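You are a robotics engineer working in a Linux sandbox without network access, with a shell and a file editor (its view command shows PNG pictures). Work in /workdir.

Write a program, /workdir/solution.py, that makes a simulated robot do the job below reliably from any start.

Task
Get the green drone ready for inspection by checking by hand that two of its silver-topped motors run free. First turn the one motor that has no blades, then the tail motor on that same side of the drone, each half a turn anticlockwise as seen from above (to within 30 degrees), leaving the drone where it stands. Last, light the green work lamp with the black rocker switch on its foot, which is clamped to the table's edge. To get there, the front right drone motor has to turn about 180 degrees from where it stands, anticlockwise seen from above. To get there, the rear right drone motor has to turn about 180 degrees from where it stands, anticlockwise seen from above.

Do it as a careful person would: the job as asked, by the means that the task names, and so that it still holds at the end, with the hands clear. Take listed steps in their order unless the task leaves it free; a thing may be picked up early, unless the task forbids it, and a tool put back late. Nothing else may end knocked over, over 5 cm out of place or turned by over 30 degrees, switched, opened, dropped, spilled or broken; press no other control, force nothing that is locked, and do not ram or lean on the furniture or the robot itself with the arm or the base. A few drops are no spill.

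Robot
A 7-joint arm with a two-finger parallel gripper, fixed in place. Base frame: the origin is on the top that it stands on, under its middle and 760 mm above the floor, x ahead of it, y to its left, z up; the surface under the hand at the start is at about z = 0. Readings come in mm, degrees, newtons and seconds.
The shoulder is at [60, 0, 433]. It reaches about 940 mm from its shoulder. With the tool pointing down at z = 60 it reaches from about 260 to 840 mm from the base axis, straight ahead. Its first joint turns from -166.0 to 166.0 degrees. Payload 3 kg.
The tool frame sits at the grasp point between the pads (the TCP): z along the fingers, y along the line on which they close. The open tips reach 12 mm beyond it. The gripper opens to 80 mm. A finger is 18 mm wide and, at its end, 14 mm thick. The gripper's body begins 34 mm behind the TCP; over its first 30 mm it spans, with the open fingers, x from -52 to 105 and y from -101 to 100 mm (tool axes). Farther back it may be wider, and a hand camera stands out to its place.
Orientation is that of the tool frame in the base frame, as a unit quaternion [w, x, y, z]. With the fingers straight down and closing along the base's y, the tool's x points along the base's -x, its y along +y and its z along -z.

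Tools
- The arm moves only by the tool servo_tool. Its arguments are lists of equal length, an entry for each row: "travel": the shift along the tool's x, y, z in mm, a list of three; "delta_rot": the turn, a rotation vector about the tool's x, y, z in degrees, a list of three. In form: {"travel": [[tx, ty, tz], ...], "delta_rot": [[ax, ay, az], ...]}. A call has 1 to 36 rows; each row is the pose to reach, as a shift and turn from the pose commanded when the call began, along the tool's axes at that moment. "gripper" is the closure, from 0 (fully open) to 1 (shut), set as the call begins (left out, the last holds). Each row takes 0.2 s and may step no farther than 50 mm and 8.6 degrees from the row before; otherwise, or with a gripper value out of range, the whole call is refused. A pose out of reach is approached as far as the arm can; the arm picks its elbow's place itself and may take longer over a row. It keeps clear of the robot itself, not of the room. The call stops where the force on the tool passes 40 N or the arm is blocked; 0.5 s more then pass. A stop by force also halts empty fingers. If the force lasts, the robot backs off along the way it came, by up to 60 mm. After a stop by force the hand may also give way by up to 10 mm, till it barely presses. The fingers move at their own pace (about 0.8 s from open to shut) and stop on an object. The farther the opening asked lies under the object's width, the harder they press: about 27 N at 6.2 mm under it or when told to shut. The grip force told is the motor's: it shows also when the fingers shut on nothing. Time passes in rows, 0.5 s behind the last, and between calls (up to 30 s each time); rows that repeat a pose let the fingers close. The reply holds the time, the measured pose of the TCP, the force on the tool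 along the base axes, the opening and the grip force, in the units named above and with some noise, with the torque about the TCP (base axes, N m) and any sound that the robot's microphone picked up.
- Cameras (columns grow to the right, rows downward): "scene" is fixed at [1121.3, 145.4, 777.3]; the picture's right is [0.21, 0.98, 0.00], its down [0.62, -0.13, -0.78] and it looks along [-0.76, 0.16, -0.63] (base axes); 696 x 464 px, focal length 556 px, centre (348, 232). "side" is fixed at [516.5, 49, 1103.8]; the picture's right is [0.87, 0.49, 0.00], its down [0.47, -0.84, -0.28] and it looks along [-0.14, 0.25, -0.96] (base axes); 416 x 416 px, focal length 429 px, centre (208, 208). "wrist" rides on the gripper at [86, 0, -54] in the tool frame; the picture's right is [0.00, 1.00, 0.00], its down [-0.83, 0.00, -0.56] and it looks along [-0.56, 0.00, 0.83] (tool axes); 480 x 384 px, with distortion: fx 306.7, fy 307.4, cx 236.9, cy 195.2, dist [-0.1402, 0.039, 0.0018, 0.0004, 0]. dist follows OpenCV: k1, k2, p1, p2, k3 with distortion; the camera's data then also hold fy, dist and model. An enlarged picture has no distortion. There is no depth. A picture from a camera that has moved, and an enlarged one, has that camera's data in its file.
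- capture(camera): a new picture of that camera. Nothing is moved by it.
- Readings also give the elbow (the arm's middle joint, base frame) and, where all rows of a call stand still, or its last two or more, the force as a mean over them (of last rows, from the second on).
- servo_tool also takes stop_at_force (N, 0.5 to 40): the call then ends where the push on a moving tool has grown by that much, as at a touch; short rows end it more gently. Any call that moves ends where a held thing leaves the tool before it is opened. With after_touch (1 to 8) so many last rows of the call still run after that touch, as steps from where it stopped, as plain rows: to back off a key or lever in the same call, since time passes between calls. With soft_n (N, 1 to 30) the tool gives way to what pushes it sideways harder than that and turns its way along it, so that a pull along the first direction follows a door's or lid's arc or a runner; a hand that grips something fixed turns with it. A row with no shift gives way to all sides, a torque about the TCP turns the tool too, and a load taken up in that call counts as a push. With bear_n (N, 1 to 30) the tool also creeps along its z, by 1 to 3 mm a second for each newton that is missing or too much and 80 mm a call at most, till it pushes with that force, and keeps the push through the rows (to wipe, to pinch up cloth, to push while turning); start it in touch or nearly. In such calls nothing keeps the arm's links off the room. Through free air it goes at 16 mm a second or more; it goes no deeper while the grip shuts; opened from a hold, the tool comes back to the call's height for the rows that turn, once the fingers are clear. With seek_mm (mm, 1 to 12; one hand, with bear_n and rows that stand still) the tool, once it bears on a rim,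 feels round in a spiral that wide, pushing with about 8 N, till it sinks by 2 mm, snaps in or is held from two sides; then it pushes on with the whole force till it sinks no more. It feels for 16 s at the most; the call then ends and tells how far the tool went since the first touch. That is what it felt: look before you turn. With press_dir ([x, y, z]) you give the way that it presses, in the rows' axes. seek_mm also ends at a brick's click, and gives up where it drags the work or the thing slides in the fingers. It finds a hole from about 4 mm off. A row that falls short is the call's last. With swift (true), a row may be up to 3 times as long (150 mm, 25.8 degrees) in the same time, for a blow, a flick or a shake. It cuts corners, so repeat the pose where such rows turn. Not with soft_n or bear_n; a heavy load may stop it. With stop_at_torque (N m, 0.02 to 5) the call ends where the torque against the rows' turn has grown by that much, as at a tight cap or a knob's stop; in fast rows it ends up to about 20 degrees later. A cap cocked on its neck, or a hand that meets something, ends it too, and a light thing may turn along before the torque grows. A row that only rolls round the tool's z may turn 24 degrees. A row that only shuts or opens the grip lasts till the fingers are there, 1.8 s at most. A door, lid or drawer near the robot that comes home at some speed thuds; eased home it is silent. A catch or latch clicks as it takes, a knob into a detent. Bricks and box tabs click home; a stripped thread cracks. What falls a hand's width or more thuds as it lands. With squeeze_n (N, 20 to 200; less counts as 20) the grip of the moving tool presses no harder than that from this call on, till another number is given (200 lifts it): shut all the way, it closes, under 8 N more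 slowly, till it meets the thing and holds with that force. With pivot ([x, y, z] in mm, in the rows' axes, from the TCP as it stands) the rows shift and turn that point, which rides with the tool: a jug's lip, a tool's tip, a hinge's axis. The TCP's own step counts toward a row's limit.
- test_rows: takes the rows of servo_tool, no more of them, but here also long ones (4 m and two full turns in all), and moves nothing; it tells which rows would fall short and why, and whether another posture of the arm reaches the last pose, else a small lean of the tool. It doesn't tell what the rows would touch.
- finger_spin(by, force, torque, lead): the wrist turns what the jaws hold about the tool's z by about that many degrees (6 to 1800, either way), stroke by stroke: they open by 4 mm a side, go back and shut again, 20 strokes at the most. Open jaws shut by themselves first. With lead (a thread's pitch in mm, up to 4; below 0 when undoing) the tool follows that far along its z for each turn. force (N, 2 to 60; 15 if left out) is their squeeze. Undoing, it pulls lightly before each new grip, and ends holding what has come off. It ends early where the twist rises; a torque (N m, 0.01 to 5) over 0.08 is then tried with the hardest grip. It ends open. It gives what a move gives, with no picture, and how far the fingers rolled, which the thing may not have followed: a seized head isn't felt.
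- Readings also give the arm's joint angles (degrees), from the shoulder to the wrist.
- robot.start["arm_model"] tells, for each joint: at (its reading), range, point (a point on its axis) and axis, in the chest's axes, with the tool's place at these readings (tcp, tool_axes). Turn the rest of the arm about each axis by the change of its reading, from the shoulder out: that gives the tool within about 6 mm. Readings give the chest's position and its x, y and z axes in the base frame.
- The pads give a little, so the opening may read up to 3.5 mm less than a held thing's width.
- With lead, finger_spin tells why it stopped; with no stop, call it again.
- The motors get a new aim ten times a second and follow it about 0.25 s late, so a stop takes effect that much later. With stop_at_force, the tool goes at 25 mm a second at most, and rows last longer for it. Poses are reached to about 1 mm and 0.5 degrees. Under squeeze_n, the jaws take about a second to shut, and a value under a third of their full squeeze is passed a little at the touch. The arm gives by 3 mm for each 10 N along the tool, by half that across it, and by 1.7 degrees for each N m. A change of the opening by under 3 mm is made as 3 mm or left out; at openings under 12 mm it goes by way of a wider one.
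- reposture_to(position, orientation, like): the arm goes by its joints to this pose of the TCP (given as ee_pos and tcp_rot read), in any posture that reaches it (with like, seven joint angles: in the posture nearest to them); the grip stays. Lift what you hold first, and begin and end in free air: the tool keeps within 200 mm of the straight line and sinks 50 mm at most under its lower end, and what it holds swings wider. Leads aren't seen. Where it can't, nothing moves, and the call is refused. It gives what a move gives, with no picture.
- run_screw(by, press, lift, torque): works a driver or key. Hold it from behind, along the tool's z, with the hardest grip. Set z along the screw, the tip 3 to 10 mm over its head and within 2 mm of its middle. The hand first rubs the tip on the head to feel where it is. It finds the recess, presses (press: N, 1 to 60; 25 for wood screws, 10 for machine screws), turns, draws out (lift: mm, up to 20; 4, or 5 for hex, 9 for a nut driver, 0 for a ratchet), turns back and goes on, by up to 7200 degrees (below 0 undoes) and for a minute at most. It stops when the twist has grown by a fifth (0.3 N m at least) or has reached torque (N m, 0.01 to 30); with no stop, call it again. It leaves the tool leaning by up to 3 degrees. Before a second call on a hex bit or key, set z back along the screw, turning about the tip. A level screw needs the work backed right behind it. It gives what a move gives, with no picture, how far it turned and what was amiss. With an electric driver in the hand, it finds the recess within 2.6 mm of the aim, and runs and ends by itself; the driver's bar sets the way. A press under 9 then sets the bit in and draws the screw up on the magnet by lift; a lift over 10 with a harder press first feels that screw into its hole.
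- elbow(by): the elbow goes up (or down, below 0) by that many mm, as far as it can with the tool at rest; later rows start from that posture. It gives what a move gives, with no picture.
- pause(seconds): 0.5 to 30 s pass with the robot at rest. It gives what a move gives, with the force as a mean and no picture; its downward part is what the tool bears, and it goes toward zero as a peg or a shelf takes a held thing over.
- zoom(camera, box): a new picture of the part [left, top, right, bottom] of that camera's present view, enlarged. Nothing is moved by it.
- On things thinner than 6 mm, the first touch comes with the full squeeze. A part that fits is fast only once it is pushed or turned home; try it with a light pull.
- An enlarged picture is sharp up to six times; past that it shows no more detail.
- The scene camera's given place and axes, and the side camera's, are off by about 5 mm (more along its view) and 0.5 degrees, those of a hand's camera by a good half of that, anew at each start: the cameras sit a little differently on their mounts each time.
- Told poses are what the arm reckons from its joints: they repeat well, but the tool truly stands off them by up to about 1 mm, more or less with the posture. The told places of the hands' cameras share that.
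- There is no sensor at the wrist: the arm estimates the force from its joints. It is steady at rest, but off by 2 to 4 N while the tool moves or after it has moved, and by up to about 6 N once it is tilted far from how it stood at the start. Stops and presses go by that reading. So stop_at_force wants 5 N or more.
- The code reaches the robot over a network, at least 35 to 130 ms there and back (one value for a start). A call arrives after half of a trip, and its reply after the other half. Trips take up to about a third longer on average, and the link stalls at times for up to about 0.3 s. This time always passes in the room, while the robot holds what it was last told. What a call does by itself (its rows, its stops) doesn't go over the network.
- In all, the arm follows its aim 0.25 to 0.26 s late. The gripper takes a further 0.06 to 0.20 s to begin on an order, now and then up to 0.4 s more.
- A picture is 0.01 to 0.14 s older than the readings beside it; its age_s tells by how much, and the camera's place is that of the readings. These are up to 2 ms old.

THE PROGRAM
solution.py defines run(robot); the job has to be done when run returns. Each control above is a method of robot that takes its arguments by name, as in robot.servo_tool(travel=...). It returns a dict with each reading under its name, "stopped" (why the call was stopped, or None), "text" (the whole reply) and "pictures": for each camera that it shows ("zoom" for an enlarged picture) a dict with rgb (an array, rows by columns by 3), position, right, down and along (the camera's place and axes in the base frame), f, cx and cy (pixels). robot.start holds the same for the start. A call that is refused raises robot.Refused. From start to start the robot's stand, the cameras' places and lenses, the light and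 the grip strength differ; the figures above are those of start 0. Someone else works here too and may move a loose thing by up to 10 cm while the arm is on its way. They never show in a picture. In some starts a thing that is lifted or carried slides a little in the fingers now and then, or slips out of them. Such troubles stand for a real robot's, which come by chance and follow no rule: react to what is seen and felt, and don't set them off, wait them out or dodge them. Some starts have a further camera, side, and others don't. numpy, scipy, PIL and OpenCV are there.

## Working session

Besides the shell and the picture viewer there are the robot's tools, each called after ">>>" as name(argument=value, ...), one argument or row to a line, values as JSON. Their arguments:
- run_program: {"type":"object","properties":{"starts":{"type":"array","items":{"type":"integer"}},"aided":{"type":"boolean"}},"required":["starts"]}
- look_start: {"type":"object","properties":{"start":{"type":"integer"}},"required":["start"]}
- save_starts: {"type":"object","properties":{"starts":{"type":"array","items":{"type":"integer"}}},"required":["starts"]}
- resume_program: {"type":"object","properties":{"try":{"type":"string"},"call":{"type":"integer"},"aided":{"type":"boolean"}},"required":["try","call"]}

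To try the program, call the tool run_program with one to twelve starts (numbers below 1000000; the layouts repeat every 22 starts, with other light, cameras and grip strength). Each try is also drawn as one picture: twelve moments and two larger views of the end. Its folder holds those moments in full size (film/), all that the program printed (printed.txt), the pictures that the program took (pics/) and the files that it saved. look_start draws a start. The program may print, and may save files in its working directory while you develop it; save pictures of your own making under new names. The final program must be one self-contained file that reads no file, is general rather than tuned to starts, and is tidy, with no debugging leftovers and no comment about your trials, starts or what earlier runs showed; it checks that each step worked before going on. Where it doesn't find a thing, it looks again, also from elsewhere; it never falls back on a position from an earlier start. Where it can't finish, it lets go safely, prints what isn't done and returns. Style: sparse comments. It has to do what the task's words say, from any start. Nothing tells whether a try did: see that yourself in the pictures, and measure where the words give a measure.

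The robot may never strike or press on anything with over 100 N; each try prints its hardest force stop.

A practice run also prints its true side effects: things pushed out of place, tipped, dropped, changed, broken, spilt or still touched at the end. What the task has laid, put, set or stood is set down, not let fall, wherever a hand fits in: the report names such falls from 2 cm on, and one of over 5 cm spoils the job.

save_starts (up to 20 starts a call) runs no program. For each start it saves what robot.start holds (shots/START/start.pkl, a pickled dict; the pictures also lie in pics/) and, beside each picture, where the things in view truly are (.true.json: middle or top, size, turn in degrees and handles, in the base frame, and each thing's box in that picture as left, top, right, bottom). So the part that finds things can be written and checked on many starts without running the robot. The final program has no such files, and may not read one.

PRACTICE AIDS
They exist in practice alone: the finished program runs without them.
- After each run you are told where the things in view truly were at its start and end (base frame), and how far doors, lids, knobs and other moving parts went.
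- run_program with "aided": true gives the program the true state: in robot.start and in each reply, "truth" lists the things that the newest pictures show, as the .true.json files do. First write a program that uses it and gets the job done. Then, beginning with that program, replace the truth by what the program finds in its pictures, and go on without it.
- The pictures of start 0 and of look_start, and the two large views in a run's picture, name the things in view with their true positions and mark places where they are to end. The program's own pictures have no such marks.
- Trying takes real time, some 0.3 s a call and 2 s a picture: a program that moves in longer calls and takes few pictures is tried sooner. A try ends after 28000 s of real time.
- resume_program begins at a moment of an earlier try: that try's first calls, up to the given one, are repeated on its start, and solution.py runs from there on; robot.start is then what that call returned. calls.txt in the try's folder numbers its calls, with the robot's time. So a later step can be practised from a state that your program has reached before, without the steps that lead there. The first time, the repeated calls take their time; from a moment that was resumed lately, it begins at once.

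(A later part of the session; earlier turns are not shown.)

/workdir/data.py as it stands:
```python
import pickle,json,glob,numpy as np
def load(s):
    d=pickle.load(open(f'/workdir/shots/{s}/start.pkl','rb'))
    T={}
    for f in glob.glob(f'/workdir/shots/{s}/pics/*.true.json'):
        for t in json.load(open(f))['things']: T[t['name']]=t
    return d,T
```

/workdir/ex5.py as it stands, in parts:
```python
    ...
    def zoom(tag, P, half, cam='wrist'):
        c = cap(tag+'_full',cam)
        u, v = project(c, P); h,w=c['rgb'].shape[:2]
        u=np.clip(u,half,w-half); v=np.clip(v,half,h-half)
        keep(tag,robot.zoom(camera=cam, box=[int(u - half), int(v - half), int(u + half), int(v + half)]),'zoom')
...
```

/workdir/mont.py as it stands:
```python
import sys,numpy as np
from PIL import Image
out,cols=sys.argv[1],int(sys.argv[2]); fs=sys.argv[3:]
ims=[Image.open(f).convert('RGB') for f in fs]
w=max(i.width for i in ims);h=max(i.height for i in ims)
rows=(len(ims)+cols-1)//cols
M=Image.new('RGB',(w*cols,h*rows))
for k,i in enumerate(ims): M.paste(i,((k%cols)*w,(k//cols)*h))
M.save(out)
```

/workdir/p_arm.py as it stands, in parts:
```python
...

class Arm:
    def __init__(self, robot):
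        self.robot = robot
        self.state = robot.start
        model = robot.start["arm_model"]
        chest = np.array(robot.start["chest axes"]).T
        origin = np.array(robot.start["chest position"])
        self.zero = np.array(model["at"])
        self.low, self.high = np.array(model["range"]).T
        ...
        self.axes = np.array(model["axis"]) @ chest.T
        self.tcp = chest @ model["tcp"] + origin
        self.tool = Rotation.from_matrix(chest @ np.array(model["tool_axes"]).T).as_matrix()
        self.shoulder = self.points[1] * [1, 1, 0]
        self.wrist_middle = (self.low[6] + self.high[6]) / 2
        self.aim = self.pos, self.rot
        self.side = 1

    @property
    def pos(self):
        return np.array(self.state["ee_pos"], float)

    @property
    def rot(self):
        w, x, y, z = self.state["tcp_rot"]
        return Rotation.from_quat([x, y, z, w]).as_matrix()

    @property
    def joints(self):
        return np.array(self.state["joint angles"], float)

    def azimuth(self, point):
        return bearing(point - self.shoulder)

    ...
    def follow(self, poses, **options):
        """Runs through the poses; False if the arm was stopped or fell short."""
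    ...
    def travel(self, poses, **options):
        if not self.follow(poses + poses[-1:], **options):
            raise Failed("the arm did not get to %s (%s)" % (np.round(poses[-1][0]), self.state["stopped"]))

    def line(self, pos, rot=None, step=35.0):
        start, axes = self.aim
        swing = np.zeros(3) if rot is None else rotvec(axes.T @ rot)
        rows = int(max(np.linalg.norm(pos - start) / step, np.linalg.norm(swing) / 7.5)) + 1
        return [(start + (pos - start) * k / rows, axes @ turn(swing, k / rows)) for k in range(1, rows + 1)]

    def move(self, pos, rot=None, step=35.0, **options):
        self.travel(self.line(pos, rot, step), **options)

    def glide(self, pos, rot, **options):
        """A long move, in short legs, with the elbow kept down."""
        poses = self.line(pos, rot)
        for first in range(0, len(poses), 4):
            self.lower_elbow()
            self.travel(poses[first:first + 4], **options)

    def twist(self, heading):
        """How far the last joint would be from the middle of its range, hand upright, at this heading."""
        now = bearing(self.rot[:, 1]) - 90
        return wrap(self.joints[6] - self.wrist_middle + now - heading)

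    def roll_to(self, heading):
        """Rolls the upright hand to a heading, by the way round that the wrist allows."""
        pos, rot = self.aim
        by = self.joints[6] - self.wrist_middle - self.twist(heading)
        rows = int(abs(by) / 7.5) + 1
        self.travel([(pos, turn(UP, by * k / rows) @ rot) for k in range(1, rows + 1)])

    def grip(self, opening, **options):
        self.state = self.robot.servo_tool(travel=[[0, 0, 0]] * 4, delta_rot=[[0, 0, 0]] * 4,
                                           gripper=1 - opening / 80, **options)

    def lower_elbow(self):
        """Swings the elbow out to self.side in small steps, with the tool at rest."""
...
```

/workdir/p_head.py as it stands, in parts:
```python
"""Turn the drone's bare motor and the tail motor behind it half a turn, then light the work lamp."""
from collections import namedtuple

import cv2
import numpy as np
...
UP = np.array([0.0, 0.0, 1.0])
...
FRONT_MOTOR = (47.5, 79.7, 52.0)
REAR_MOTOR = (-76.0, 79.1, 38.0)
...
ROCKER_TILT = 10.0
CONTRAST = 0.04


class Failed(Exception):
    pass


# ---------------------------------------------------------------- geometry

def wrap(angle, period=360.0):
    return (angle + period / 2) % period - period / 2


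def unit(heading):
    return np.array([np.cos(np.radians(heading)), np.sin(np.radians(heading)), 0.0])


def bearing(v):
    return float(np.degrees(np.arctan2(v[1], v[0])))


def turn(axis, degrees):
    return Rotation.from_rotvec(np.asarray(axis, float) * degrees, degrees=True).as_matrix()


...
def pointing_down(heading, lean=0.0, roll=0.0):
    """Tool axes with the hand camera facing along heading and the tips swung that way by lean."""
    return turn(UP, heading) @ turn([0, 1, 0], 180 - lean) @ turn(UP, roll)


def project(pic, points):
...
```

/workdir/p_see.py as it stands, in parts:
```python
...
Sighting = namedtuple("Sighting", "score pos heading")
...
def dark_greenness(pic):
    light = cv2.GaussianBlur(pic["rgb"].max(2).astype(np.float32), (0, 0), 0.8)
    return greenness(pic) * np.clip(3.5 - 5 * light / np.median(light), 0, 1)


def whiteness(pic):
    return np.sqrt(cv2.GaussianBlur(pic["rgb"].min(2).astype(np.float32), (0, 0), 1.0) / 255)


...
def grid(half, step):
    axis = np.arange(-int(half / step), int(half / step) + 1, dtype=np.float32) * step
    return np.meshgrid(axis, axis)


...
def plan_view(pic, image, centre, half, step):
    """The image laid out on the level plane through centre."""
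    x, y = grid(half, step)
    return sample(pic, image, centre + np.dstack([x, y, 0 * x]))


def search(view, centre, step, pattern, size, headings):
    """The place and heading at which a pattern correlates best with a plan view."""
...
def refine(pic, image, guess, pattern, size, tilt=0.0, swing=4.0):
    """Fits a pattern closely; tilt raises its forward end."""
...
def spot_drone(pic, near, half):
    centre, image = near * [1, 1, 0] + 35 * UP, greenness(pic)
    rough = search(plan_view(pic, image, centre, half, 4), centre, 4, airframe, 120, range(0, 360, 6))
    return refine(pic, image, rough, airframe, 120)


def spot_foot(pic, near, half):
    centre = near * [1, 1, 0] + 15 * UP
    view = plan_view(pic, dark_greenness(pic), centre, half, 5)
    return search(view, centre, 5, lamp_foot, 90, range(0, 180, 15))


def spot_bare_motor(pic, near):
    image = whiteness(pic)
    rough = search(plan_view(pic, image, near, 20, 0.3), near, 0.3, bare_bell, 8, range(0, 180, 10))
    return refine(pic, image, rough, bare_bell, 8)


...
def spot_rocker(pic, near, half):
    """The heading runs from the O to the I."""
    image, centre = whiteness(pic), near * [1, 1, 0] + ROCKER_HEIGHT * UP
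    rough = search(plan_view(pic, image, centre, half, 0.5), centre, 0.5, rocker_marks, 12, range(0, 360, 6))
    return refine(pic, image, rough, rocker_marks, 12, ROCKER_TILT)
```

View /workdir/start0/pics/000_scene.png

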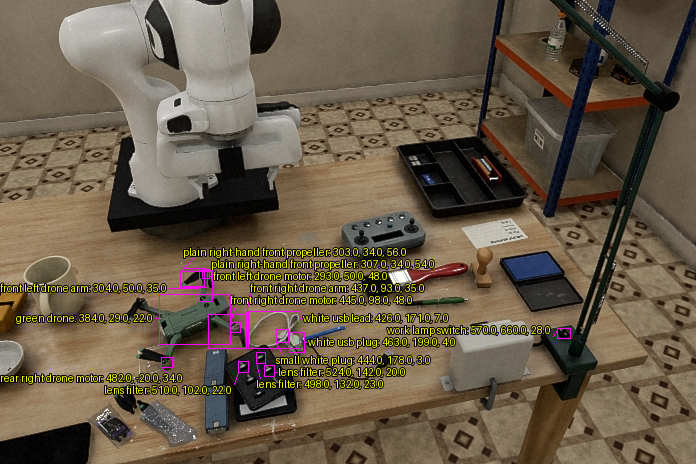

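```bash
cd /workdir && cat > s6.py <<'EOF'
exec(open('p_head.py').read()); exec(open('p_see.py').read())
from data import load
np.set_printoptions(precision=0,suppress=True,linewidth=200)
def feet(pic, near, half):
    centre = near * [1, 1, 0] + 15 * UP
    view = plan_view(pic, dark_greenness(pic), centre, half, 5)
    x, y = grid(half, 5)
    for _ in range(3):
        foot = search(view, centre, 5, lamp_foot, 90, range(0, 180, 15))
        yield foot
        dx, dy, _ = foot.pos - centre
        view[np.hypot(x - dx, y - dy) < 90] = 0
for s in range(40):
    d,T=load(s); F=np.array(T['work lamp switch']['centre'])+[25,0,0]
    w,x,y,z=d['tcp_rot']; R=Rotation.from_quat([x,y,z,w]).as_matrix()
    out=f'{s:2d} {np.array(d["ee_pos"])} h {bearing(R[:,1])-90:.0f} tilt {np.degrees(np.arccos(-R[2,2])):.0f} {list(d["pictures"])}'
    out+=' | '+' '.join('%.2f/%.0f'%(f.score,np.hypot(*(f.pos-F)[:2])) for f in feet(d['pictures']['scene'],np.array([200,0,0.]),800))
    print(out)
print({k:(type(v).__name__) for k,v in d['pictures']['wrist'].items()})
EOF
python3 s6.py
```

```text
 0 [412. 136. 316.] h -0 tilt 0 ['scene', 'wrist', 'side'] | 0.68/11 0.38/680 0.35/141
 1 [422. 241. 314.] h -0 tilt nan ['scene', 'wrist', 'side'] | 0.73/7 0.38/213 0.35/674
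 2 [205. 397. 371.] h 0 tilt 0 ['scene', 'wrist', 'side'] | 0.74/1158 0.74/1165 0.59/29
 3 [454. 328. 335.] h 0 tilt 0 ['scene', 'wrist', 'side'] | 0.77/7 0.66/1380 0.60/1225
 4 [482. -56. 280.] h -0 tilt 0 ['scene', 'wrist', 'side'] | 0.66/10 0.45/1368 0.39/1340
 5 [ 492. -100.  294.] h 0 tilt 0 ['scene', 'wrist', 'side'] | 0.67/5 0.52/429 0.43/289
 6 [457. 150. 364.] h -0 tilt 0 ['scene', 'wrist', 'side'] | 0.61/10 0.40/152 0.39/661
 7 [423. 238. 298.] h 0 tilt 0 ['scene', 'wrist', 'side'] | 0.60/25 0.36/666 0.34/226
 8 [421. 241. 307.] h 0 tilt 0 ['scene', 'wrist', 'side'] | 0.67/5 0.42/661 0.39/139
 9 [496. -94. 322.] h 0 tilt 0 ['scene', 'wrist', 'side'] | 0.48/35 0.37/119 0.36/656
10 [505. -15. 386.] h 0 tilt 0 ['scene', 'wrist', 'side'] | 0.74/10 0.53/1348 0.51/441
11 [396. 118. 382.] h 0 tilt 0 ['scene', 'wrist', 'side'] | 0.55/41 0.38/661 0.38/226
12 [486. 163. 349.] h 0 tilt 0 ['scene', 'wrist', 'side'] | 0.81/7 0.42/1281 0.36/1395
13 [442.  80. 367.] h -0 tilt 0 ['scene', 'wrist', 'side'] | 0.77/15 0.29/248 0.27/671
14 [420. 336. 386.] h 0 tilt 0 ['scene', 'wrist', 'side'] | 0.83/16 0.49/1315 0.34/361
15 [477. -87. 349.] h 0 tilt 0 ['scene', 'wrist', 'side'] | 0.92/1374 0.78/7 0.38/1310
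16 [505. -92. 357.] h 0 tilt 0 ['scene', 'wrist', 'side'] | 0.70/10 0.59/1355 0.41/1325
17 [253. 408. 346.] h -0 tilt 0 ['scene', 'wrist', 'side'] | 0.77/11 0.60/1055 0.62/931
18 [422. 189. 328.] h 0 tilt 0 ['scene', 'wrist', 'side'] | 0.76/10 0.36/674 0.32/150
19 [122. 457. 385.] h 0 tilt 0 ['scene', 'wrist', 'side'] | 0.67/16 0.42/154 0.26/639
20 [249. 478. 362.] h 0 tilt 0 ['scene', 'wrist', 'side'] | 0.47/15 0.33/153 0.31/630
21 [ 479. -109.  315.] h -0 tilt 0 ['scene', 'wrist', 'side'] | 0.76/10 0.56/1375 0.34/761
22 [518. 152. 324.] h 0 tilt 0 ['scene', 'wrist', 'side'] | 0.83/1417 0.70/0 0.44/398
23 [422. 240. 363.] h -0 tilt 0 ['scene', 'wrist', 'side'] | 0.62/5 0.37/666 0.34/266
24 [171. 461. 321.] h 0 tilt 0 ['scene', 'wrist', 'side'] | 0.65/11 0.37/675 0.36/209
25 [156. 483. 284.] h 0 tilt 0 ['scene', 'wrist', 'side'] | 0.61/34 0.27/255 0.27/95
26 [238. 436. 359.] h 0 tilt 0 ['scene', 'wrist', 'side'] | 0.73/5 0.43/667 0.43/441
27 [151. 379. 292.] h 0 tilt 0 ['scene', 'wrist', 'side'] | 0.66/28 0.29/255 0.29/620
28 [418. 338. 287.] h 0 tilt 0 ['scene', 'wrist', 'side'] | 0.74/7 0.56/725 0.61/842
29 [ 463. -145.  299.] h 0 tilt 0 ['scene', 'wrist', 'side'] | 0.72/16 0.36/672 0.34/241
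30 [485. -58. 280.] h 0 tilt 0 ['scene', 'wrist', 'side'] | 0.88/1373 0.81/10 0.44/1320
31 [480.  63. 283.] h 0 tilt 0 ['scene', 'wrist', 'side'] | 0.84/10 0.44/1325 0.40/375
32 [182. 488. 331.] h 0 tilt 0 ['scene', 'wrist', 'side'] | 0.68/11 0.62/1155 0.63/1034
33 [283. 328. 350.] h 0 tilt 0 ['scene', 'wrist', 'side'] | 0.63/11 0.51/667 0.30/170
34 [162. 485. 323.] h 0 tilt 0 ['scene', 'wrist', 'side'] | 0.74/27 0.32/667 0.31/238
35 [396. 280. 334.] h 0 tilt 0 ['scene', 'wrist', 'side'] | 0.63/11 0.41/664 0.39/140
36 [470. 120. 303.] h 0 tilt 0 ['scene', 'wrist', 'side'] | 0.74/30 0.38/164 0.34/244
37 [464. 136. 319.] h 0 tilt 0 ['scene', 'wrist', 'side'] | 0.63/7 0.60/1404 0.43/384
38 [346. 340. 322.] h 0 tilt 0 ['scene', 'wrist', 'side'] | 0.69/11 0.35/201 0.34/670
39 [485. -14. 349.] h 0 tilt 0 ['scene', 'wrist', 'side'] | 0.70/10 0.55/1155 0.60/1033
{'position': 'ndarray', 'right': 'ndarray', 'down': 'ndarray', 'along': 'ndarray', 'f': 'float', 'cx': 'float', 'cy': 'float', 'fy': 'float', 'dist': 'ndarray', 'model': 'str', 'age_s': 'float', 'rgb': 'ndarray'}/workdir/s6.py:16: RuntimeWarning: invalid value encountered in arccos
  out=f'{s:2d} {np.array(d["ee_pos"])} h {bearing(R[:,1])-90:.0f} tilt {np.degrees(np.arccos(-R[2,2])):.0f} {list(d["pictures"])}'
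```

```bash
cd /workdir && python3 - <<'EOF'
s=open('p_see.py').read()
old=s[s.index('def spot_foot('):s.index('def spot_bare_motor(')]
new='''def spot_feet(pic, near, half):
    """The few places that look most like the lamp's foot."""
    centre = near * [1, 1, 0] + 15 * UP
    view, (x, y) = plan_view(pic, dark_greenness(pic), centre, half, 5), grid(half, 5)
    for _ in range(4):
        foot = search(view, centre, 5, lamp_foot, 90, range(0, 180, 15))
        if foot.score < 0.42:
            return
        yield foot
        view[np.hypot(x + centre[0] - foot.pos[0], y + centre[1] - foot.pos[1]) < 90] = 0


'''
s=s.replace(old,new)
s=s.rstrip('\n')+'''


def rocker_is_on(pic, rocker):
    """Compares both tilts of the rocker, given where it was seen while off."""
    image = whiteness(pic)
    tipped = rocker._replace(pos=rocker.pos + 1.4 * unit(rocker.heading))
    on = refine(pic, image, tipped, rocker_marks, 12, -ROCKER_TILT).score
    return on > max(0.6, refine(pic, image, rocker, rocker_marks, 12, ROCKER_TILT).score)


'''
open('p_see.py','w').write(s)

s=open('p_head.py').read().rstrip('\n')+'\n\n\n'
open('p_head.py','w').write(s)

s=open('p_arm.py').read()
s=s.replace('''    def azimuth(self, point):''','''    @property
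    def heading(self):
        return bearing(self.rot[:, 1]) - 90

    def azimuth(self, point):''')
s=s.replace('''        now = bearing(self.rot[:, 1]) - 90
        return wrap(self.joints[6] - self.wrist_middle + now - heading)''','''        return wrap(self.joints[6] - self.wrist_middle + self.heading - heading)''')
s=s.replace('''    def twist(self, heading):''','''    def orbit(self, azimuth, radius):
        return self.shoulder + radius * unit(azimuth) + 235 * UP

    def swing_to(self, azimuth):
        """Draws the hand in, where the raised elbow stays over the base, and carries it round."""
        start, heading = self.azimuth(self.pos), self.heading
        self.move(self.orbit(start, 335), pointing_down(heading))
        swing, roll = wrap(azimuth - start), wrap(azimuth - heading)
        shares = np.linspace(0, 1, int(max(abs(swing), abs(roll)) / 5) + 2)[1:]
        self.travel([(self.orbit(start + k * swing, 335), pointing_down(heading + k * roll)) for k in shares])

    def twist(self, heading):''')
open('p_arm.py','w').write(s.rstrip('\n')+'\n\n\n')
EOF
cat > p_job.py <<'EOF'
# ---------------------------------------------------------------- the job

Motor = namedtuple("Motor", "name place spot least_score period")
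FRONT = Motor("front right motor", FRONT_MOTOR, spot_bare_motor, 0.68, 180.0)
REAR = Motor("rear right motor", REAR_MOTOR, spot_bladed_motor, 0.55, 360.0)


class Job:
    def __init__(self, robot):
        self.robot, self.arm = robot, Arm(robot)
        self.lenses = robot.start["pictures"]
        wrist, rot = self.lenses["wrist"], self.arm.rot
        self.mount = rot.T @ (wrist["position"] - self.arm.pos)
        self.mount_axes = {axis: rot.T @ wrist[axis] for axis in ("right", "down", "along")}
        self.bias = np.zeros(3)
        self.drone = self.rocker = None

    def corrected(self, camera, pic):
        return dict(pic, position=pic["position"] + self.arm.rot @ self.bias) if camera == "wrist" else pic

    def picture(self, camera):
        return self.corrected(camera, self.robot.capture(camera=camera)["pictures"][camera])

    def close_up(self, camera, point, half):
        lens, rot = dict(self.lenses[camera]), self.arm.rot
        if camera == "wrist":
            lens.update({axis: rot @ v for axis, v in self.mount_axes.items()},
                        position=self.arm.pos + rot @ (self.mount + self.bias))
        size = np.array(lens["rgb"].shape[1::-1])
        u, v = (int(c) for c in np.clip(project(lens, point), half, size - half))
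        reply = self.robot.zoom(camera=camera, box=[u - half, v - half, u + half, v + half])
        return self.corrected(camera, reply["pictures"]["zoom"])

    def views(self):
        """Pictures from every camera: as things stand, then with the hand at one place after another."""
        for azimuth in (None, 0, 35, 70, -35, -70):
            if azimuth is not None:
                self.arm.swing_to(azimuth)
                self.arm.move(self.arm.orbit(azimuth, 400), pointing_down(azimuth, 15))
            for camera in sorted(self.lenses):
                yield camera, self.picture(camera)

    def find_rocker(self):
        for camera, pic in self.views():
            seen = [spot_rocker(self.close_up(camera, foot.pos, 40), foot.pos, 80)
                    for foot in spot_feet(pic, self.arm.shoulder + [150, 0, 0], 800)]
            self.rocker = max(seen, key=lambda s: s.score, default=None)
            if self.rocker and self.rocker.score > SURE:
                return
        raise Failed("the lamp's rocker was not found")

    def find_drone(self):
        for _, pic in self.views():
            self.drone = spot_drone(pic, self.arm.shoulder + [250, 0, 0], 600)
            if self.drone.score > SURE and np.linalg.norm(self.drone.pos - self.rocker.pos) > 150:
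                return
        raise Failed("the drone was not found")

    def get_ready(self):
        arm = self.arm
        self.find_rocker()
        self.find_drone()
        azimuth = arm.azimuth(self.drone.pos)
        # The lamp's shade hangs at elbow height, so the elbow is kept low and on the far side from it.
        arm.side = 1 if wrap(arm.azimuth(self.rocker.pos) - azimuth) > 0 else -1
        arm.swing_to(azimuth)
        arm.move(arm.orbit(azimuth, 380))
        self.survey()
        self.calibrate()

    def survey(self):
        """Finds the drone's place and heading from straight above."""
        arm = self.arm
        for aside in (0, 0, 0, 60, -60):
            near, azimuth = self.drone.pos, arm.azimuth(self.drone.pos)
            rot = pointing_down(azimuth, -30)
            arm.roll_to(azimuth)
            arm.glide(near + 265 * UP + aside * unit(azimuth + 90) - rot @ self.mount, rot)
            for camera in ("wrist", "scene"):
                seen = spot_drone(self.picture(camera), near, 250)
                if seen.score > SURE:
                    self.drone = seen
                    if camera == "wrist" and np.linalg.norm(seen.pos - near) < 40:
                        return
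                    break
        raise Failed("the drone was lost from sight")

    def place_of(self, motor):
        forward, right, top = motor.place
        return self.drone.pos * [1, 1, 0] + turn(UP, self.drone.heading) @ [forward, -right, top]

    def sight(self, motor, heading, slack=6.0):
        """Looks closely at a motor, with a new survey of the drone if the motor is not where it was."""
        arm = self.arm
        for aside in (0, 0, 40, -40):
            place = self.place_of(motor)
            if np.linalg.norm((place - arm.pos)[:2]) > 30:
                arm.glide(place + 70 * UP, pointing_down(arm.heading), gripper=closure(CLEAR_OPENING))
            arm.move(place + 50 * UP, gripper=closure(CLEAR_OPENING))
            arm.lower_elbow()
            arm.roll_to(heading + aside)
            seen = motor.spot(self.close_up("wrist", place, 60), place)
            if seen.score > motor.least_score and np.linalg.norm(seen.pos - place) < slack:
                self.drone = self.drone._replace(pos=self.drone.pos + seen.pos - place)
                return seen
            arm.move(arm.aim[0] + 40 * UP)
            self.survey()
            slack = np.inf
        raise Failed("the %s could not be made out" % motor.name)

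    def calibrate(self):
        """Finds the hand camera's offset from where it sees one motor from three sides."""
        for _ in range(3):
            rows, places = [], []
            for aside in (90, 0, -90):
                places.extend(self.sight(FRONT, self.arm.azimuth(self.drone.pos) + 45 + aside, np.inf).pos[:2])
                rows.extend(np.hstack([np.eye(2), -self.arm.rot[:2, :2]]))
            fit = np.linalg.lstsq(rows, places, rcond=None)[0]
            if np.abs(rows @ fit - places).max() < 2:
                self.bias[:2] += fit[2:]
                self.drone.pos[:2] += fit[:2] - places[-2:]
                return
        raise Failed("the views of the %s do not agree" % FRONT.name)

    def hold(self, motor, seen, by):
        """The hand's heading and its shift from the motor's axis at the start of a stroke."""
        if motor is FRONT:
            return self.arm.twist(0) - by / 2, np.zeros(3)
        # The jaws take the half of the bell away from the folded blades and pass beside the blade roots.
        away = seen.heading + 106
        return min(away, away + 180, key=lambda h: abs(self.arm.twist(h + by / 2))), 5.25 * unit(away)

    def stroke(self, top, shift, heading, by, height):
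        """Pinches the bell and rolls it about its axis. Gives a better grip height for the next time."""
        arm, rot = self.arm, pointing_down(heading)
        arm.move(top + shift + 25 * UP, rot)
        if arm.follow(arm.line(top + shift + height * UP, rot, 5), stop_at_force=8):
            arm.grip(0, squeeze_n=20)
            if arm.state["opening"] < BELL_OPENING[0]:
                height = max(height - 1, 7.5)
            elif arm.state["opening"] < BELL_OPENING[1]:
                pos, rot = arm.aim
                turns = [turn(UP, angle) for angle in np.linspace(0, by, int(abs(by) / 7.5) + 2)[1:]]
                arm.follow([(pos - shift + t @ shift, t @ rot) for t in turns + turns[-1:]], stop_at_force=20)
            arm.grip(CLEAR_OPENING)
        arm.move(arm.aim[0] + 20 * UP, step=10)
        return height

    def turn_motor(self, motor):
        turned, height = 0.0, GRIP_HEIGHT
        seen = self.sight(motor, self.arm.twist(0))
        angle = seen.heading - self.drone.heading

        def look_again(heading, expected):
            nonlocal seen, angle, turned
            seen, before = self.sight(motor, heading), angle
            angle = seen.heading - self.drone.heading
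            turned += expected + wrap(angle - before - expected, motor.period)

        for _ in range(8):
            by = (180 - turned) / np.ceil(abs(180 - turned) / 105)
            look_again(self.hold(motor, seen, by)[0], 0)
            heading, shift = self.hold(motor, seen, by)
            self.arm.roll_to(heading)
            height = self.stroke(seen.pos, shift, heading, by, height)
            look_again(self.arm.heading, by / 2)
            if abs(180 - turned) < 10:
                return
        if abs(180 - turned) > 25:
            raise Failed("the %s stands %.0f degrees from where it stood" % (motor.name, turned))

    def face_rocker(self, heading, back, height, lean):
        self.arm.glide(self.rocker.pos - back * unit(heading) + height * UP, pointing_down(heading, lean))

    def sight_rocker(self, heading, back, height, lean):
        for aside in (0, 0, -10, 10):
            self.face_rocker(heading + aside, back, height, lean)
            seen = spot_rocker(self.close_up("wrist", self.rocker.pos, 50), self.rocker.pos, 45)
            if seen.score > SURE:
                self.rocker = seen
                return
        raise Failed("the lamp's rocker could not be made out")

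    def press_rocker(self, along, force):
        """Presses the I end with the corner of one open finger, which keeps the hand off the lamp's post."""
        arm, heading = self.arm, self.rocker.heading + 50
        rot = pointing_down(heading, 40, 20)
        touch = self.rocker.pos + along * unit(self.rocker.heading) + UP - rot @ FINGER_CORNER
        before = touch - 50 * unit(heading) + 60 * UP
        arm.move(before, rot)
        if arm.follow(arm.line(touch + 14 * UP, rot, 15), stop_at_force=12):
            arm.follow(arm.line(touch - 7 * UP, rot, 1.5), stop_at_force=force)
            arm.move(touch + 14 * UP, rot)
        arm.move(before, rot)

    def light_lamp(self):
        arm = self.arm
        far = arm.azimuth(self.rocker.pos), 200, 170, 10
        arm.roll_to(far[0])
        arm.glide(arm.aim[0] * [1, 1, 0] + 190 * UP, pointing_down(far[0]), gripper=0)
        self.sight_rocker(*far)
        near = self.rocker.heading + 45, 106, 108, 20
        self.sight_rocker(*near)
        for along, force in ((7, 10), (5.5, 14), (8.5, 18)):
            self.press_rocker(along, force)
            self.face_rocker(*near)
            if rocker_is_on(self.close_up("wrist", self.rocker.pos, 50), self.rocker):
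                self.face_rocker(*far)
                return
        raise Failed("the rocker was not seen to go over")

    def let_go(self):
        arm = self.arm
        arm.aim = arm.pos, arm.rot
        if arm.state["opening"] < CLEAR_OPENING - 3:
            arm.grip(CLEAR_OPENING)
        if arm.pos[2] < 150:
            arm.follow(arm.line(arm.pos - 60 * arm.rot[:, 2], step=15), stop_at_force=15)


def run(robot):
    job = Job(robot)
    steps = [("turning the " + FRONT.name, lambda: job.turn_motor(FRONT)),
             ("turning the " + REAR.name, lambda: job.turn_motor(REAR)),
             ("lighting the lamp", job.light_lamp)]
    try:
        job.get_ready()
        while steps:
            steps[0][1]()
            steps.pop(0)
    except (Failed, robot.Refused) as trouble:
        print("Not done: %s; %s." % (", ".join(name for name, _ in steps), trouble))
        with suppress(robot.Refused):
            job.let_go()
EOF
python3 - <<'EOF'
s=open('/workdir/p_head.py').read()
s=s.replace("from collections import namedtuple\n","from collections import namedtuple\nfrom contextlib import suppress\n")
s=s.replace("CONTRAST = 0.04\n","""
CONTRAST = 0.04
SURE = 0.7

# Heights are those of the grasp point above a motor's top; the finger's corner is in tool axes.
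GRIP_HEIGHT = 9.0
CLEAR_OPENING = 30.0
BELL_OPENING = (14.0, 18.0)
FINGER_CORNER = (9.0, -51.0, 12.0)
""")
open('/workdir/p_head.py','w').write(s)
s=open('/workdir/p_arm.py').read()
s=s.replace("class Arm:","def closure(opening):\n    return 1 - opening / 80\n\n\nclass Arm:")
s=s.replace("gripper=1 - opening / 80, **options","gripper=closure(opening), **options")
open('/workdir/p_arm.py','w').write(s)
EOF
cat > p_dbg.py <<'EOF'


np.set_printoptions(precision=1, suppress=True, linewidth=200)
def _trace(name):
    f = globals()[name]
    def g(*a, **k):
        r = f(*a, **k)
        print(' ', name, ('%.2f %s %.1f' % r) if isinstance(r, tuple) else r)
        return r
    globals()[name] = g
for _n in 'spot_drone spot_bare_motor spot_bladed_motor spot_rocker rocker_is_on'.split(): _trace(_n)
FRONT = FRONT._replace(spot=spot_bare_motor); REAR = REAR._replace(spot=spot_bladed_motor)
_follow = Arm.follow
def _f(self, poses, **o):
    r = _follow(self, poses, **o)
    if not r or self.state.get('heard'): print('  follow', r, self.state['stopped'], self.state.get('heard'), self.pos, poses[-1][0], self.state['wrist_force'])
    return r
Arm.follow = _f
_grip = Arm.grip
def _g(self, opening, **o):
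    _grip(self, opening, **o)
    if opening == 0: print('  grip', self.state['opening'], self.pos, 'j7', self.joints[6], 'mid', round(self.twist(0)), 't', self.state['time_s'])
Arm.grip = _g
_cal = Job.calibrate
def _c(self):
    _cal(self); print('  bias', self.bias)
Job.calibrate = _c
EOF
cat p_head.py p_see.py p_arm.py p_job.py p_dbg.py > solution.py && python3 -c "import solution" && wc solution.py
```

```text
  661  3427 28304 solution.py
```

```bash
cd /workdir && sed -i 's/self.sight(FRONT, self.arm.azimuth(self.drone.pos) + 45 + aside, np.inf)/self.sight(FRONT, self.arm.twist(0) + aside, np.inf)/' p_job.py && cat p_head.py p_see.py p_arm.py p_job.py p_dbg.py > solution.py && python3 -c "import solution"
```

```text
(no output)
```

>>> run_program(
  starts=[2,100],
)

```text
start 2: the program ran to its end; ended at 195 s after 123 calls; force stops 0; side effects: none; picture: runs/020_start2/film.png
truly, at the start (base frame, mm): front right drone motor middle [445.0, 48.0, 48.0], turned to 0.0 degrees (shut 0.0, open 360.0); rear right drone motor middle [482.0, -70.0, 34.0], turned to 0.0 degrees (shut 0.0, open 360.0); work lamp switch middle [570.0, 610.0, 28.0], turned to -0.0 degrees (shut 0.0, open 20.0); throttle stick middle [231.0, 440.0, 50.0], turned to -0.0 degrees (shut 0.0, open 25.0); yaw stick middle [245.0, 325.0, 50.0], turned to -0.0 degrees (shut 0.0, open 25.0); camera tilt slider middle [215.0, 395.0, 36.0], slid to 0.0 (shut 0.0, open 32.0); remote's MOTORS button middle [190.0, 404.0, 33.0], slid to -0.0 (shut 0.0, open 2.0); remote's LEVEL button middle [193.0, 377.0, 33.0], slid to -0.0 (shut 0.0, open 2.0); remote's POWER button middle [186.0, 432.0, 33.0], slid to -0.0 (shut 0.0, open 2.0); remote's COMPASS button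 middle [197.0, 349.0, 33.0], slid to -0.0 (shut 0.0, open 2.0); remote's PHOTO button middle [200.0, 321.0, 33.0], slid to -0.0 (shut 0.0, open 2.0); drone remote middle [225.0, 381.0, 16.0], turned -83.0 degrees; dusting brush middle [355.0, 410.0, 8.0], turned -87.0 degrees; rubber stamp middle [380.0, 540.0, 39.0], turned -10.0 degrees; pen middle [425.0, 420.0, 5.0], turned -98.0 degrees; usb stick middle [32.0, 554.0, 9.0], turned 6.0 degrees
truly, at the end (base frame, mm): front right drone motor middle [444.0, 50.0, 48.0], turned to 181.1 degrees (shut 0.0, open 360.0); work lamp switch middle [570.0, 610.0, 28.0], turned to 20.0 degrees (shut 0.0, open 20.0); green work lamp plug middle [573.0, 450.0, 58.0], turned -90.0 degrees; pen middle [425.0, 420.0, 5.0], turned -98.0 degrees; rubber stamp middle [380.0, 540.0, 39.0], turned -10.0 degrees; dusting brush middle [355.0, 410.0, 8.0], turned -87.0 degrees; green work lamp cord middle [548.0, 502.0, 6.0]; throttle stick middle [231.0, 440.0, 50.0], turned to -0.0 degrees (shut 0.0, open 25.0); black usb plug middle [539.0, 292.0, 4.0], turned 130.0 degrees; ink pad middle [420.0, 650.0, 8.0], turned -90.0 degrees; yaw stick middle [245.0, 325.0, 50.0], turned to -0.0 degrees (shut 0.0, open 25.0); drone remote middle [225.0, 381.0, 16.0], turned -83.0 degrees; blue pry stick middle [454.0, 203.0, 3.0], turned 99.0 degrees; black usb lead middle [536.0, 217.0, 2.0]; service card middle [250.0, 630.0, 0.0], turned -86.0 degrees; white usb plug middle [463.0, 149.0, 4.0], turned 15.0 degrees
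truly, parts that move: front right drone motor turns from 0 (shut) to 360 (open) degrees: 0 at the start, -0.5 to 181.1 on the way, 181.1 at the end; rear right drone motor turns from 0 (shut) to 360 (open) degrees: 0 at the start, 0 to 178.6 on the way, 178.5 at the end; work lamp switch turns from 0 (shut) to 20 (open) degrees: -0 at the start, -0 to 20 on the way, 20 at the end; throttle stick turns from 0 (shut) to 25 (open) degrees: -0 at the start, -0 to -0 on the way, -0 at the end; yaw stick turns from 0 (shut) to 25 (open) degrees: -0 at the start, -0 to -0 on the way, -0 at the end; camera tilt slider slides from 0 (shut) to 32 (open) mm: 0 at the start, 0 to 0 on the way, 0 at the end; remote's MOTORS button slides from 0 (shut) to 2 (open) mm: -0 at the start, -0 to -0 on the way, -0 at the end; remote's LEVEL button slides from 0 (shut) to 2 (open) mm: -0 at the start, -0 to -0 on the way, -0 at the end
  spot_rocker 0.39 [-485.6  732.6   30. ] 113.7
  spot_rocker 0.24 [-568.7  536.8   30. ] 191.8
  spot_rocker 0.90 [570.6 606.4  30. ] 0.1
  spot_drone 0.87 [389.4 -20.   35. ] 108.8
  spot_drone 0.88 [388.6 -19.3  35. ] 107.5
  spot_bare_motor 0.80 [440.1  47.1  52. ] 127.7
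  spot_bare_motor 0.84 [443.   53.3  52. ] 127.4
  spot_bare_motor 0.81 [451.3  51.6  52. ] 127.8
  bias [ 6.  -1.5  0. ]
  spot_bare_motor 0.84 [445.9  48.   52. ] 127.4
  spot_bare_motor 0.78 [445.8  48.1  52. ] 127.5
  grip 15.3 [445.9  47.9  61.7] j7 1.9 mid 112 t 55.4
  spot_bare_motor 0.82 [446.4  47.6  52. ] 36.2
  spot_bare_motor 0.79 [446.   48.1  52. ] 36.0
  grip 15.6 [446.3  48.5  60.8] j7 3.2 mid 113 t 74.1
  spot_bare_motor 0.83 [447.8  46.9  52. ] 127.6
  spot_bladed_motor 0.47 [483.2 -71.7  38. ] 324.0
  spot_drone 0.88 [383.5 -20.4  35. ] 106.8
  spot_bladed_motor 0.46 [483.5 -71.9  38. ] 324.4
  spot_drone 0.88 [383.  -20.7  35. ] 106.9
  spot_bladed_motor 0.64 [483.6 -70.7  38. ] 327.2
  spot_bladed_motor 0.68 [483.2 -70.5  38. ] 328.1
  grip 15.6 [484.7 -65.1  46.9] j7 -24.5 mid 95 t 130.3
  spot_bladed_motor 0.70 [484.  -70.3  38. ] 63.1
  spot_bladed_motor 0.68 [482.1 -67.4  38. ] 25.4
  grip 15.3 [478.3 -63.6  47.2] j7 -82.4 mid 94 t 155.9
  spot_bladed_motor 0.67 [485.2 -66.8  38. ] 148.5
  spot_rocker 0.88 [572.5 612.2  30. ] 0.0
  spot_rocker 0.92 [570.2 610.   30. ] -0.1
  follow True None click [551.1 647.9  53.5] [550.7 648.1  49.8] [-3.4, -0.6, 7.6]
  rocker_is_on True

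start 100: the program ran to its end; ended at 151 s after 104 calls; force stops 0; side effects: none; picture: runs/020_start100/film.png
truly, at the start (base frame, mm): front right drone motor middle [445.0, 98.0, 48.0], turned to 0.0 degrees (shut 0.0, open 360.0); rear right drone motor middle [482.0, -19.0, 34.0], turned to 0.0 degrees (shut 0.0, open 360.0); work lamp switch middle [570.0, 660.0, 28.0], turned to -0.0 degrees (shut 0.0, open 20.0); lens filter middle [498.0, 132.0, 23.0], turned 21.0 degrees; front right drone arm middle [437.0, 93.0, 35.0], turned to 90.0 degrees (shut 0.0, open 90.0); lens filter middle [524.0, 142.0, 20.0], turned 21.0 degrees; lens filter middle [510.0, 102.0, 22.0], turned 21.0 degrees; lens filter middle [550.0, 153.0, 16.0], turned 21.0 degrees; lens filter middle [536.0, 112.0, 18.0], turned 22.0 degrees; filter case middle [534.0, 128.0, 16.0], turned 21.0 degrees; small screwdriver middle [490.0, 195.0, 4.0], turned 24.0 degrees; white usb plug middle [463.0, 199.0, 4.0], turned 15.0 degrees; lens filter middle [563.0, 122.0, 15.0], turned 21.0 degrees; small black plug middle [472.0, 222.0, 3.0], turned -155.0 degrees; small white plug middle [444.0, 178.0, 3.0], turned -41.0 degrees; white usb lead middle [426.0, 171.0, 7.0]
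truly, at the end (base frame, mm): front right drone motor middle [451.0, 101.0, 48.0], turned to 179.9 degrees (shut 0.0, open 360.0); rear right drone motor middle [486.0, -18.0, 34.0], turned to 179.7 degrees (shut 0.0, open 360.0); work lamp switch middle [570.0, 660.0, 28.0], turned to 20.0 degrees (shut 0.0, open 20.0); green work lamp plug middle [573.0, 500.0, 58.0], turned -90.0 degrees; pen middle [425.0, 470.0, 5.0], turned -98.0 degrees; rubber stamp middle [380.0, 590.0, 39.0], turned -10.0 degrees; dusting brush middle [355.0, 460.0, 8.0], turned -87.0 degrees; green work lamp cord middle [547.0, 552.0, 6.0]; throttle stick middle [231.0, 490.0, 50.0], turned to -0.0 degrees (shut 0.0, open 25.0); black usb plug middle [539.0, 342.0, 4.0], turned 130.0 degrees; ink pad middle [420.0, 700.0, 8.0], turned -90.0 degrees; yaw stick middle [245.0, 375.0, 50.0], turned to -0.0 degrees (shut 0.0, open 25.0); camera tilt slider middle [215.0, 446.0, 36.0], slid to 0.0 (shut 0.0, open 32.0); drone remote middle [225.0, 431.0, 16.0], turned -83.0 degrees; remote's MOTORS button middle [190.0, 455.0, 33.0], slid to -0.0 (shut 0.0, open 2.0); remote's LEVEL button middle [193.0, 427.0, 33.0], slid to -0.0 (shut 0.0, open 2.0)
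truly, parts that move: front right drone motor turns from 0 (shut) to 360 (open) degrees: 0 at the start, -1 to 179.9 on the way, 179.9 at the end; rear right drone motor turns from 0 (shut) to 360 (open) degrees: 0 at the start, 0 to 179.7 on the way, 179.7 at the end; work lamp switch turns from 0 (shut) to 20 (open) degrees: -0 at the start, -0 to 20 on the way, 20 at the end; front right drone arm turns from 0 (shut) to 90 (open) degrees: 90 at the start, 89.8 to 90 on the way, 89.8 at the end; plain right-hand front propeller turns from 0 (shut) to 360 (open) degrees: -0 at the start, -0 to -0 on the way, -0 at the end; plain right-hand front propeller turns from 0 (shut) to 360 (open) degrees: -0 at the start, -0 to -0 on the way, -0 at the end; front left drone motor turns from 0 (shut) to 360 (open) degrees: -0 at the start, -0 to -0 on the way, -0 at the end; front left drone arm turns from 0 (shut) to 90 (open) degrees: 90 at the start, 90 to 90 on the way, 90 at the end
  spot_rocker 0.22 [ 507.9 -721.9   30. ] 280.5
  spot_rocker 0.94 [565.2 651.9  30. ] 359.5
  spot_rocker 0.48 [ 542.9 -816.5   30. ] 104.1
  spot_rocker 0.29 [887.1 556.1  30. ] 70.7
  spot_drone 0.73 [373.1  19.8  35. ] 106.9
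  spot_drone 0.86 [384.8  31.5  35. ] 107.4
  spot_bare_motor 0.91 [447.3  98.8  52. ] 127.6
  spot_bare_motor 0.97 [446.1  98.2  52. ] 127.5
  spot_bare_motor 0.94 [445.2 100.   52. ] 127.7
  bias [-0.9 -0.9  0. ]
  spot_bare_motor 0.97 [446.1  99.7  52. ] 127.5
  spot_bare_motor 0.93 [446.4  99.8  52. ] 127.5
  grip 15.5 [446.  100.   60.8] j7 1.5 mid 118 t 53.6
  spot_bare_motor 0.93 [448.1 100.7  52. ] 35.9
  spot_bare_motor 0.93 [448.1 100.6  52. ] 36.0
  grip 15.5 [448.1 100.8  60.5] j7 3.2 mid 119 t 72.2
  spot_bare_motor 0.94 [449.8 100.7  52. ] 126.7
  spot_bladed_motor 0.59 [485.2 -17.8  38. ] 326.3
  spot_bladed_motor 0.83 [485.  -17.9  38. ] 327.0
  grip 15.5 [486.5 -13.2  46.6] j7 -18.0 mid 100 t 95.3
  spot_bladed_motor 0.84 [486.2 -17.5  38. ] 60.0
  spot_bladed_motor 0.86 [485.7 -17.4  38. ] 59.7
  grip 15.5 [480.7 -15.6  47.5] j7 69.5 mid 100 t 116.1
  spot_bladed_motor 0.85 [486.3 -17.3  38. ] 146.9
  spot_rocker 0.87 [571.8 663.1  30. ] 0.2
  spot_rocker 0.94 [570.4 661.3  30. ] 0.1
  follow True None click [551.8 699.8  52.9] [550.8 699.4  49.8] [-2.9, -2.3, 3.2]
  rocker_is_on True
```

```bash
cd /workdir && ls runs/020_start2 runs/020_start2/pics | head -80; grep -n "zoom\|capture" runs/020_start2/calls.txt | cut -c1-150
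```

```text
runs/020_start2:
calls.txt
film
film.png
pics
printed.txt
solution.py

runs/020_start2/pics:
000_scene.json
000_scene.png
000_side.json
000_side.png
000_wrist.json
000_wrist.png
001_scene.json
001_scene.png
002_zoom.json
002_zoom.png
003_zoom.json
003_zoom.png
004_zoom.json
004_zoom.png
005_scene.json
005_scene.png
016_wrist.json
016_wrist.png
023_zoom.json
023_zoom.png
026_zoom.json
026_zoom.png
030_zoom.json
030_zoom.png
034_zoom.json
034_zoom.png
037_zoom.json
037_zoom.png
049_zoom.json
049_zoom.png
053_zoom.json
053_zoom.png
067_zoom.json
067_zoom.png
071_zoom.json
071_zoom.png
078_wrist.json
078_wrist.png
084_zoom.json
084_zoom.png
090_wrist.json
090_wrist.png
096_zoom.json
096_zoom.png
099_zoom.json
099_zoom.png
112_zoom.json
112_zoom.png
116_zoom.json
116_zoom.png
128_zoom.json
128_zoom.png
136_zoom.json
136_zoom.png
139_zoom.json
139_zoom.png
148_zoom.json
148_zoom.png
1:1 0.1 s capture
2:2 0.4 s zoom
3:3 2.0 s zoom
4:4 3.8 s zoom
5:5 5.1 s capture
14:14 23.9 s capture
19:19 33.5 s zoom
22:22 37.3 s zoom
25:25 41.9 s zoom
28:28 46.5 s zoom
31:31 50.0 s zoom
41:41 63.9 s zoom
44:44 68.4 s zoom
55:55 83.5 s zoom
59:59 88.5 s zoom
64:64 96.6 s capture
69:69 104.5 s zoom
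73:73 111.5 s capture
78:78 120.5 s zoom
81:81 124.8 s zoom
92:92 139.8 s zoom
95:95 146.7 s zoom
105:105 164.1 s zoom
112:112 177.6 s zoom
114:114 179.7 s zoom
122:122 193.5 s zoom
```

```bash
cd /workdir && P=runs/020_start2/pics; python3 mont.py v/m.png 4 $P/{071,084,096,099,112,116,128,067}_zoom.png; cat $P/116_zoom.json
```

```text
{"position": [400.2, -54.8, 142.3], "right": [0.1905, 0.9817, 0.0026], "down": [0.8104, -0.1587, 0.564], "along": [0.5541, -0.1053, -0.8259], "f": 967.9, "cx": 226.7, "cy": 73.6, "age_s": 0.037}
```

View /workdir/v/m.png

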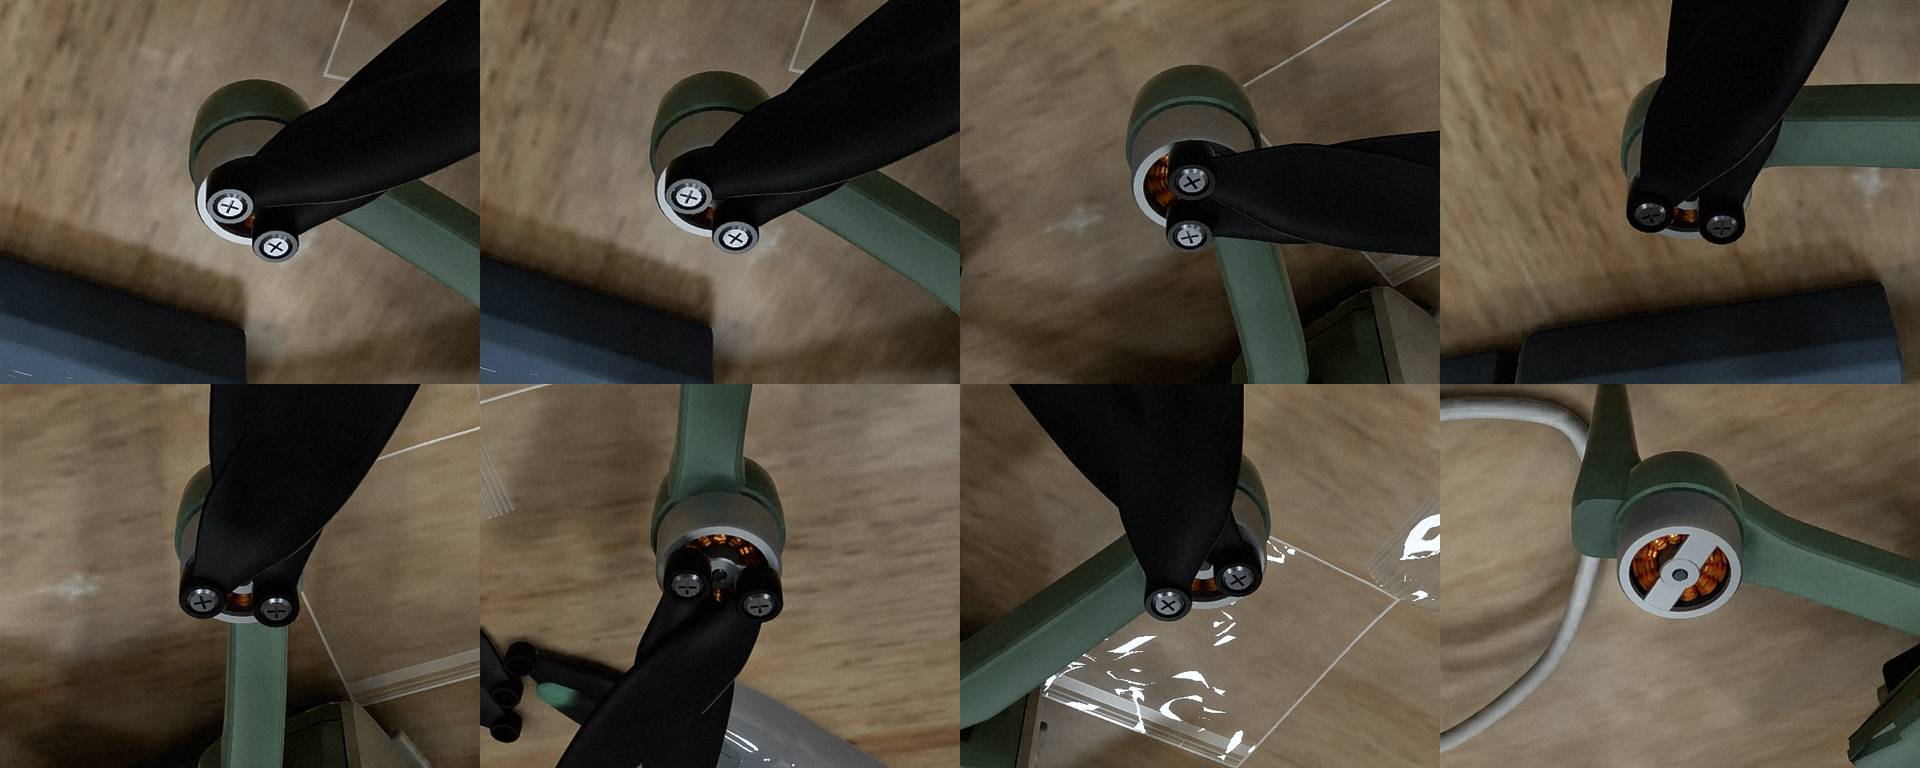

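```bash
cd /workdir && cat > ex10.py <<'EOF'


def run(robot):
    import pickle
    job=Job(robot); a=job.arm
    job.get_ready()
    log=[]
    def zoom(tag,place):
        lens, rot = dict(job.lenses['wrist']), a.rot
        lens.update({axis: rot @ v for axis, v in job.mount_axes.items()}, position=a.pos + rot @ (job.mount + job.bias))
        u,v=(int(c) for c in project(lens,place)); h=60
        z=robot.zoom(camera='wrist',box=[u-h,v-h,u+h,v+h])
        t=[t for t in z['truth'] if t['name']=='rear right drone motor'][0]
        log.append(dict(tag=tag,pic=job.corrected('wrist',z['pictures']['zoom']),pivot=np.array(t['pivot']),now=t['now'],heading=a.heading))
        return Sighting(1,np.array(t['pivot'],float),t['now']-31)
    place=job.place_of(REAR)
    a.roll_to(a.twist(0)); a.glide(place+70*UP,pointing_down(a.heading)); a.move(place+50*UP); a.lower_elbow()
    for k in range(3):
        m=a.twist(0)
        for h in np.linspace(-140,140,10 if k<2 else 6)+5*k:
            a.roll_to(m+h); seen=zoom('rr',place)
        if k==2: break
        heading,shift=job.hold(REAR,seen,90); a.roll_to(heading); job.stroke(seen.pos,shift,heading,90,9.0); a.move(place+50*UP)
    pickle.dump(log,open('log.pkl','wb'))
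EOF
cat p_head.py p_see.py p_arm.py p_job.py ex10.py > solution.py
```

```text
(no output)
```

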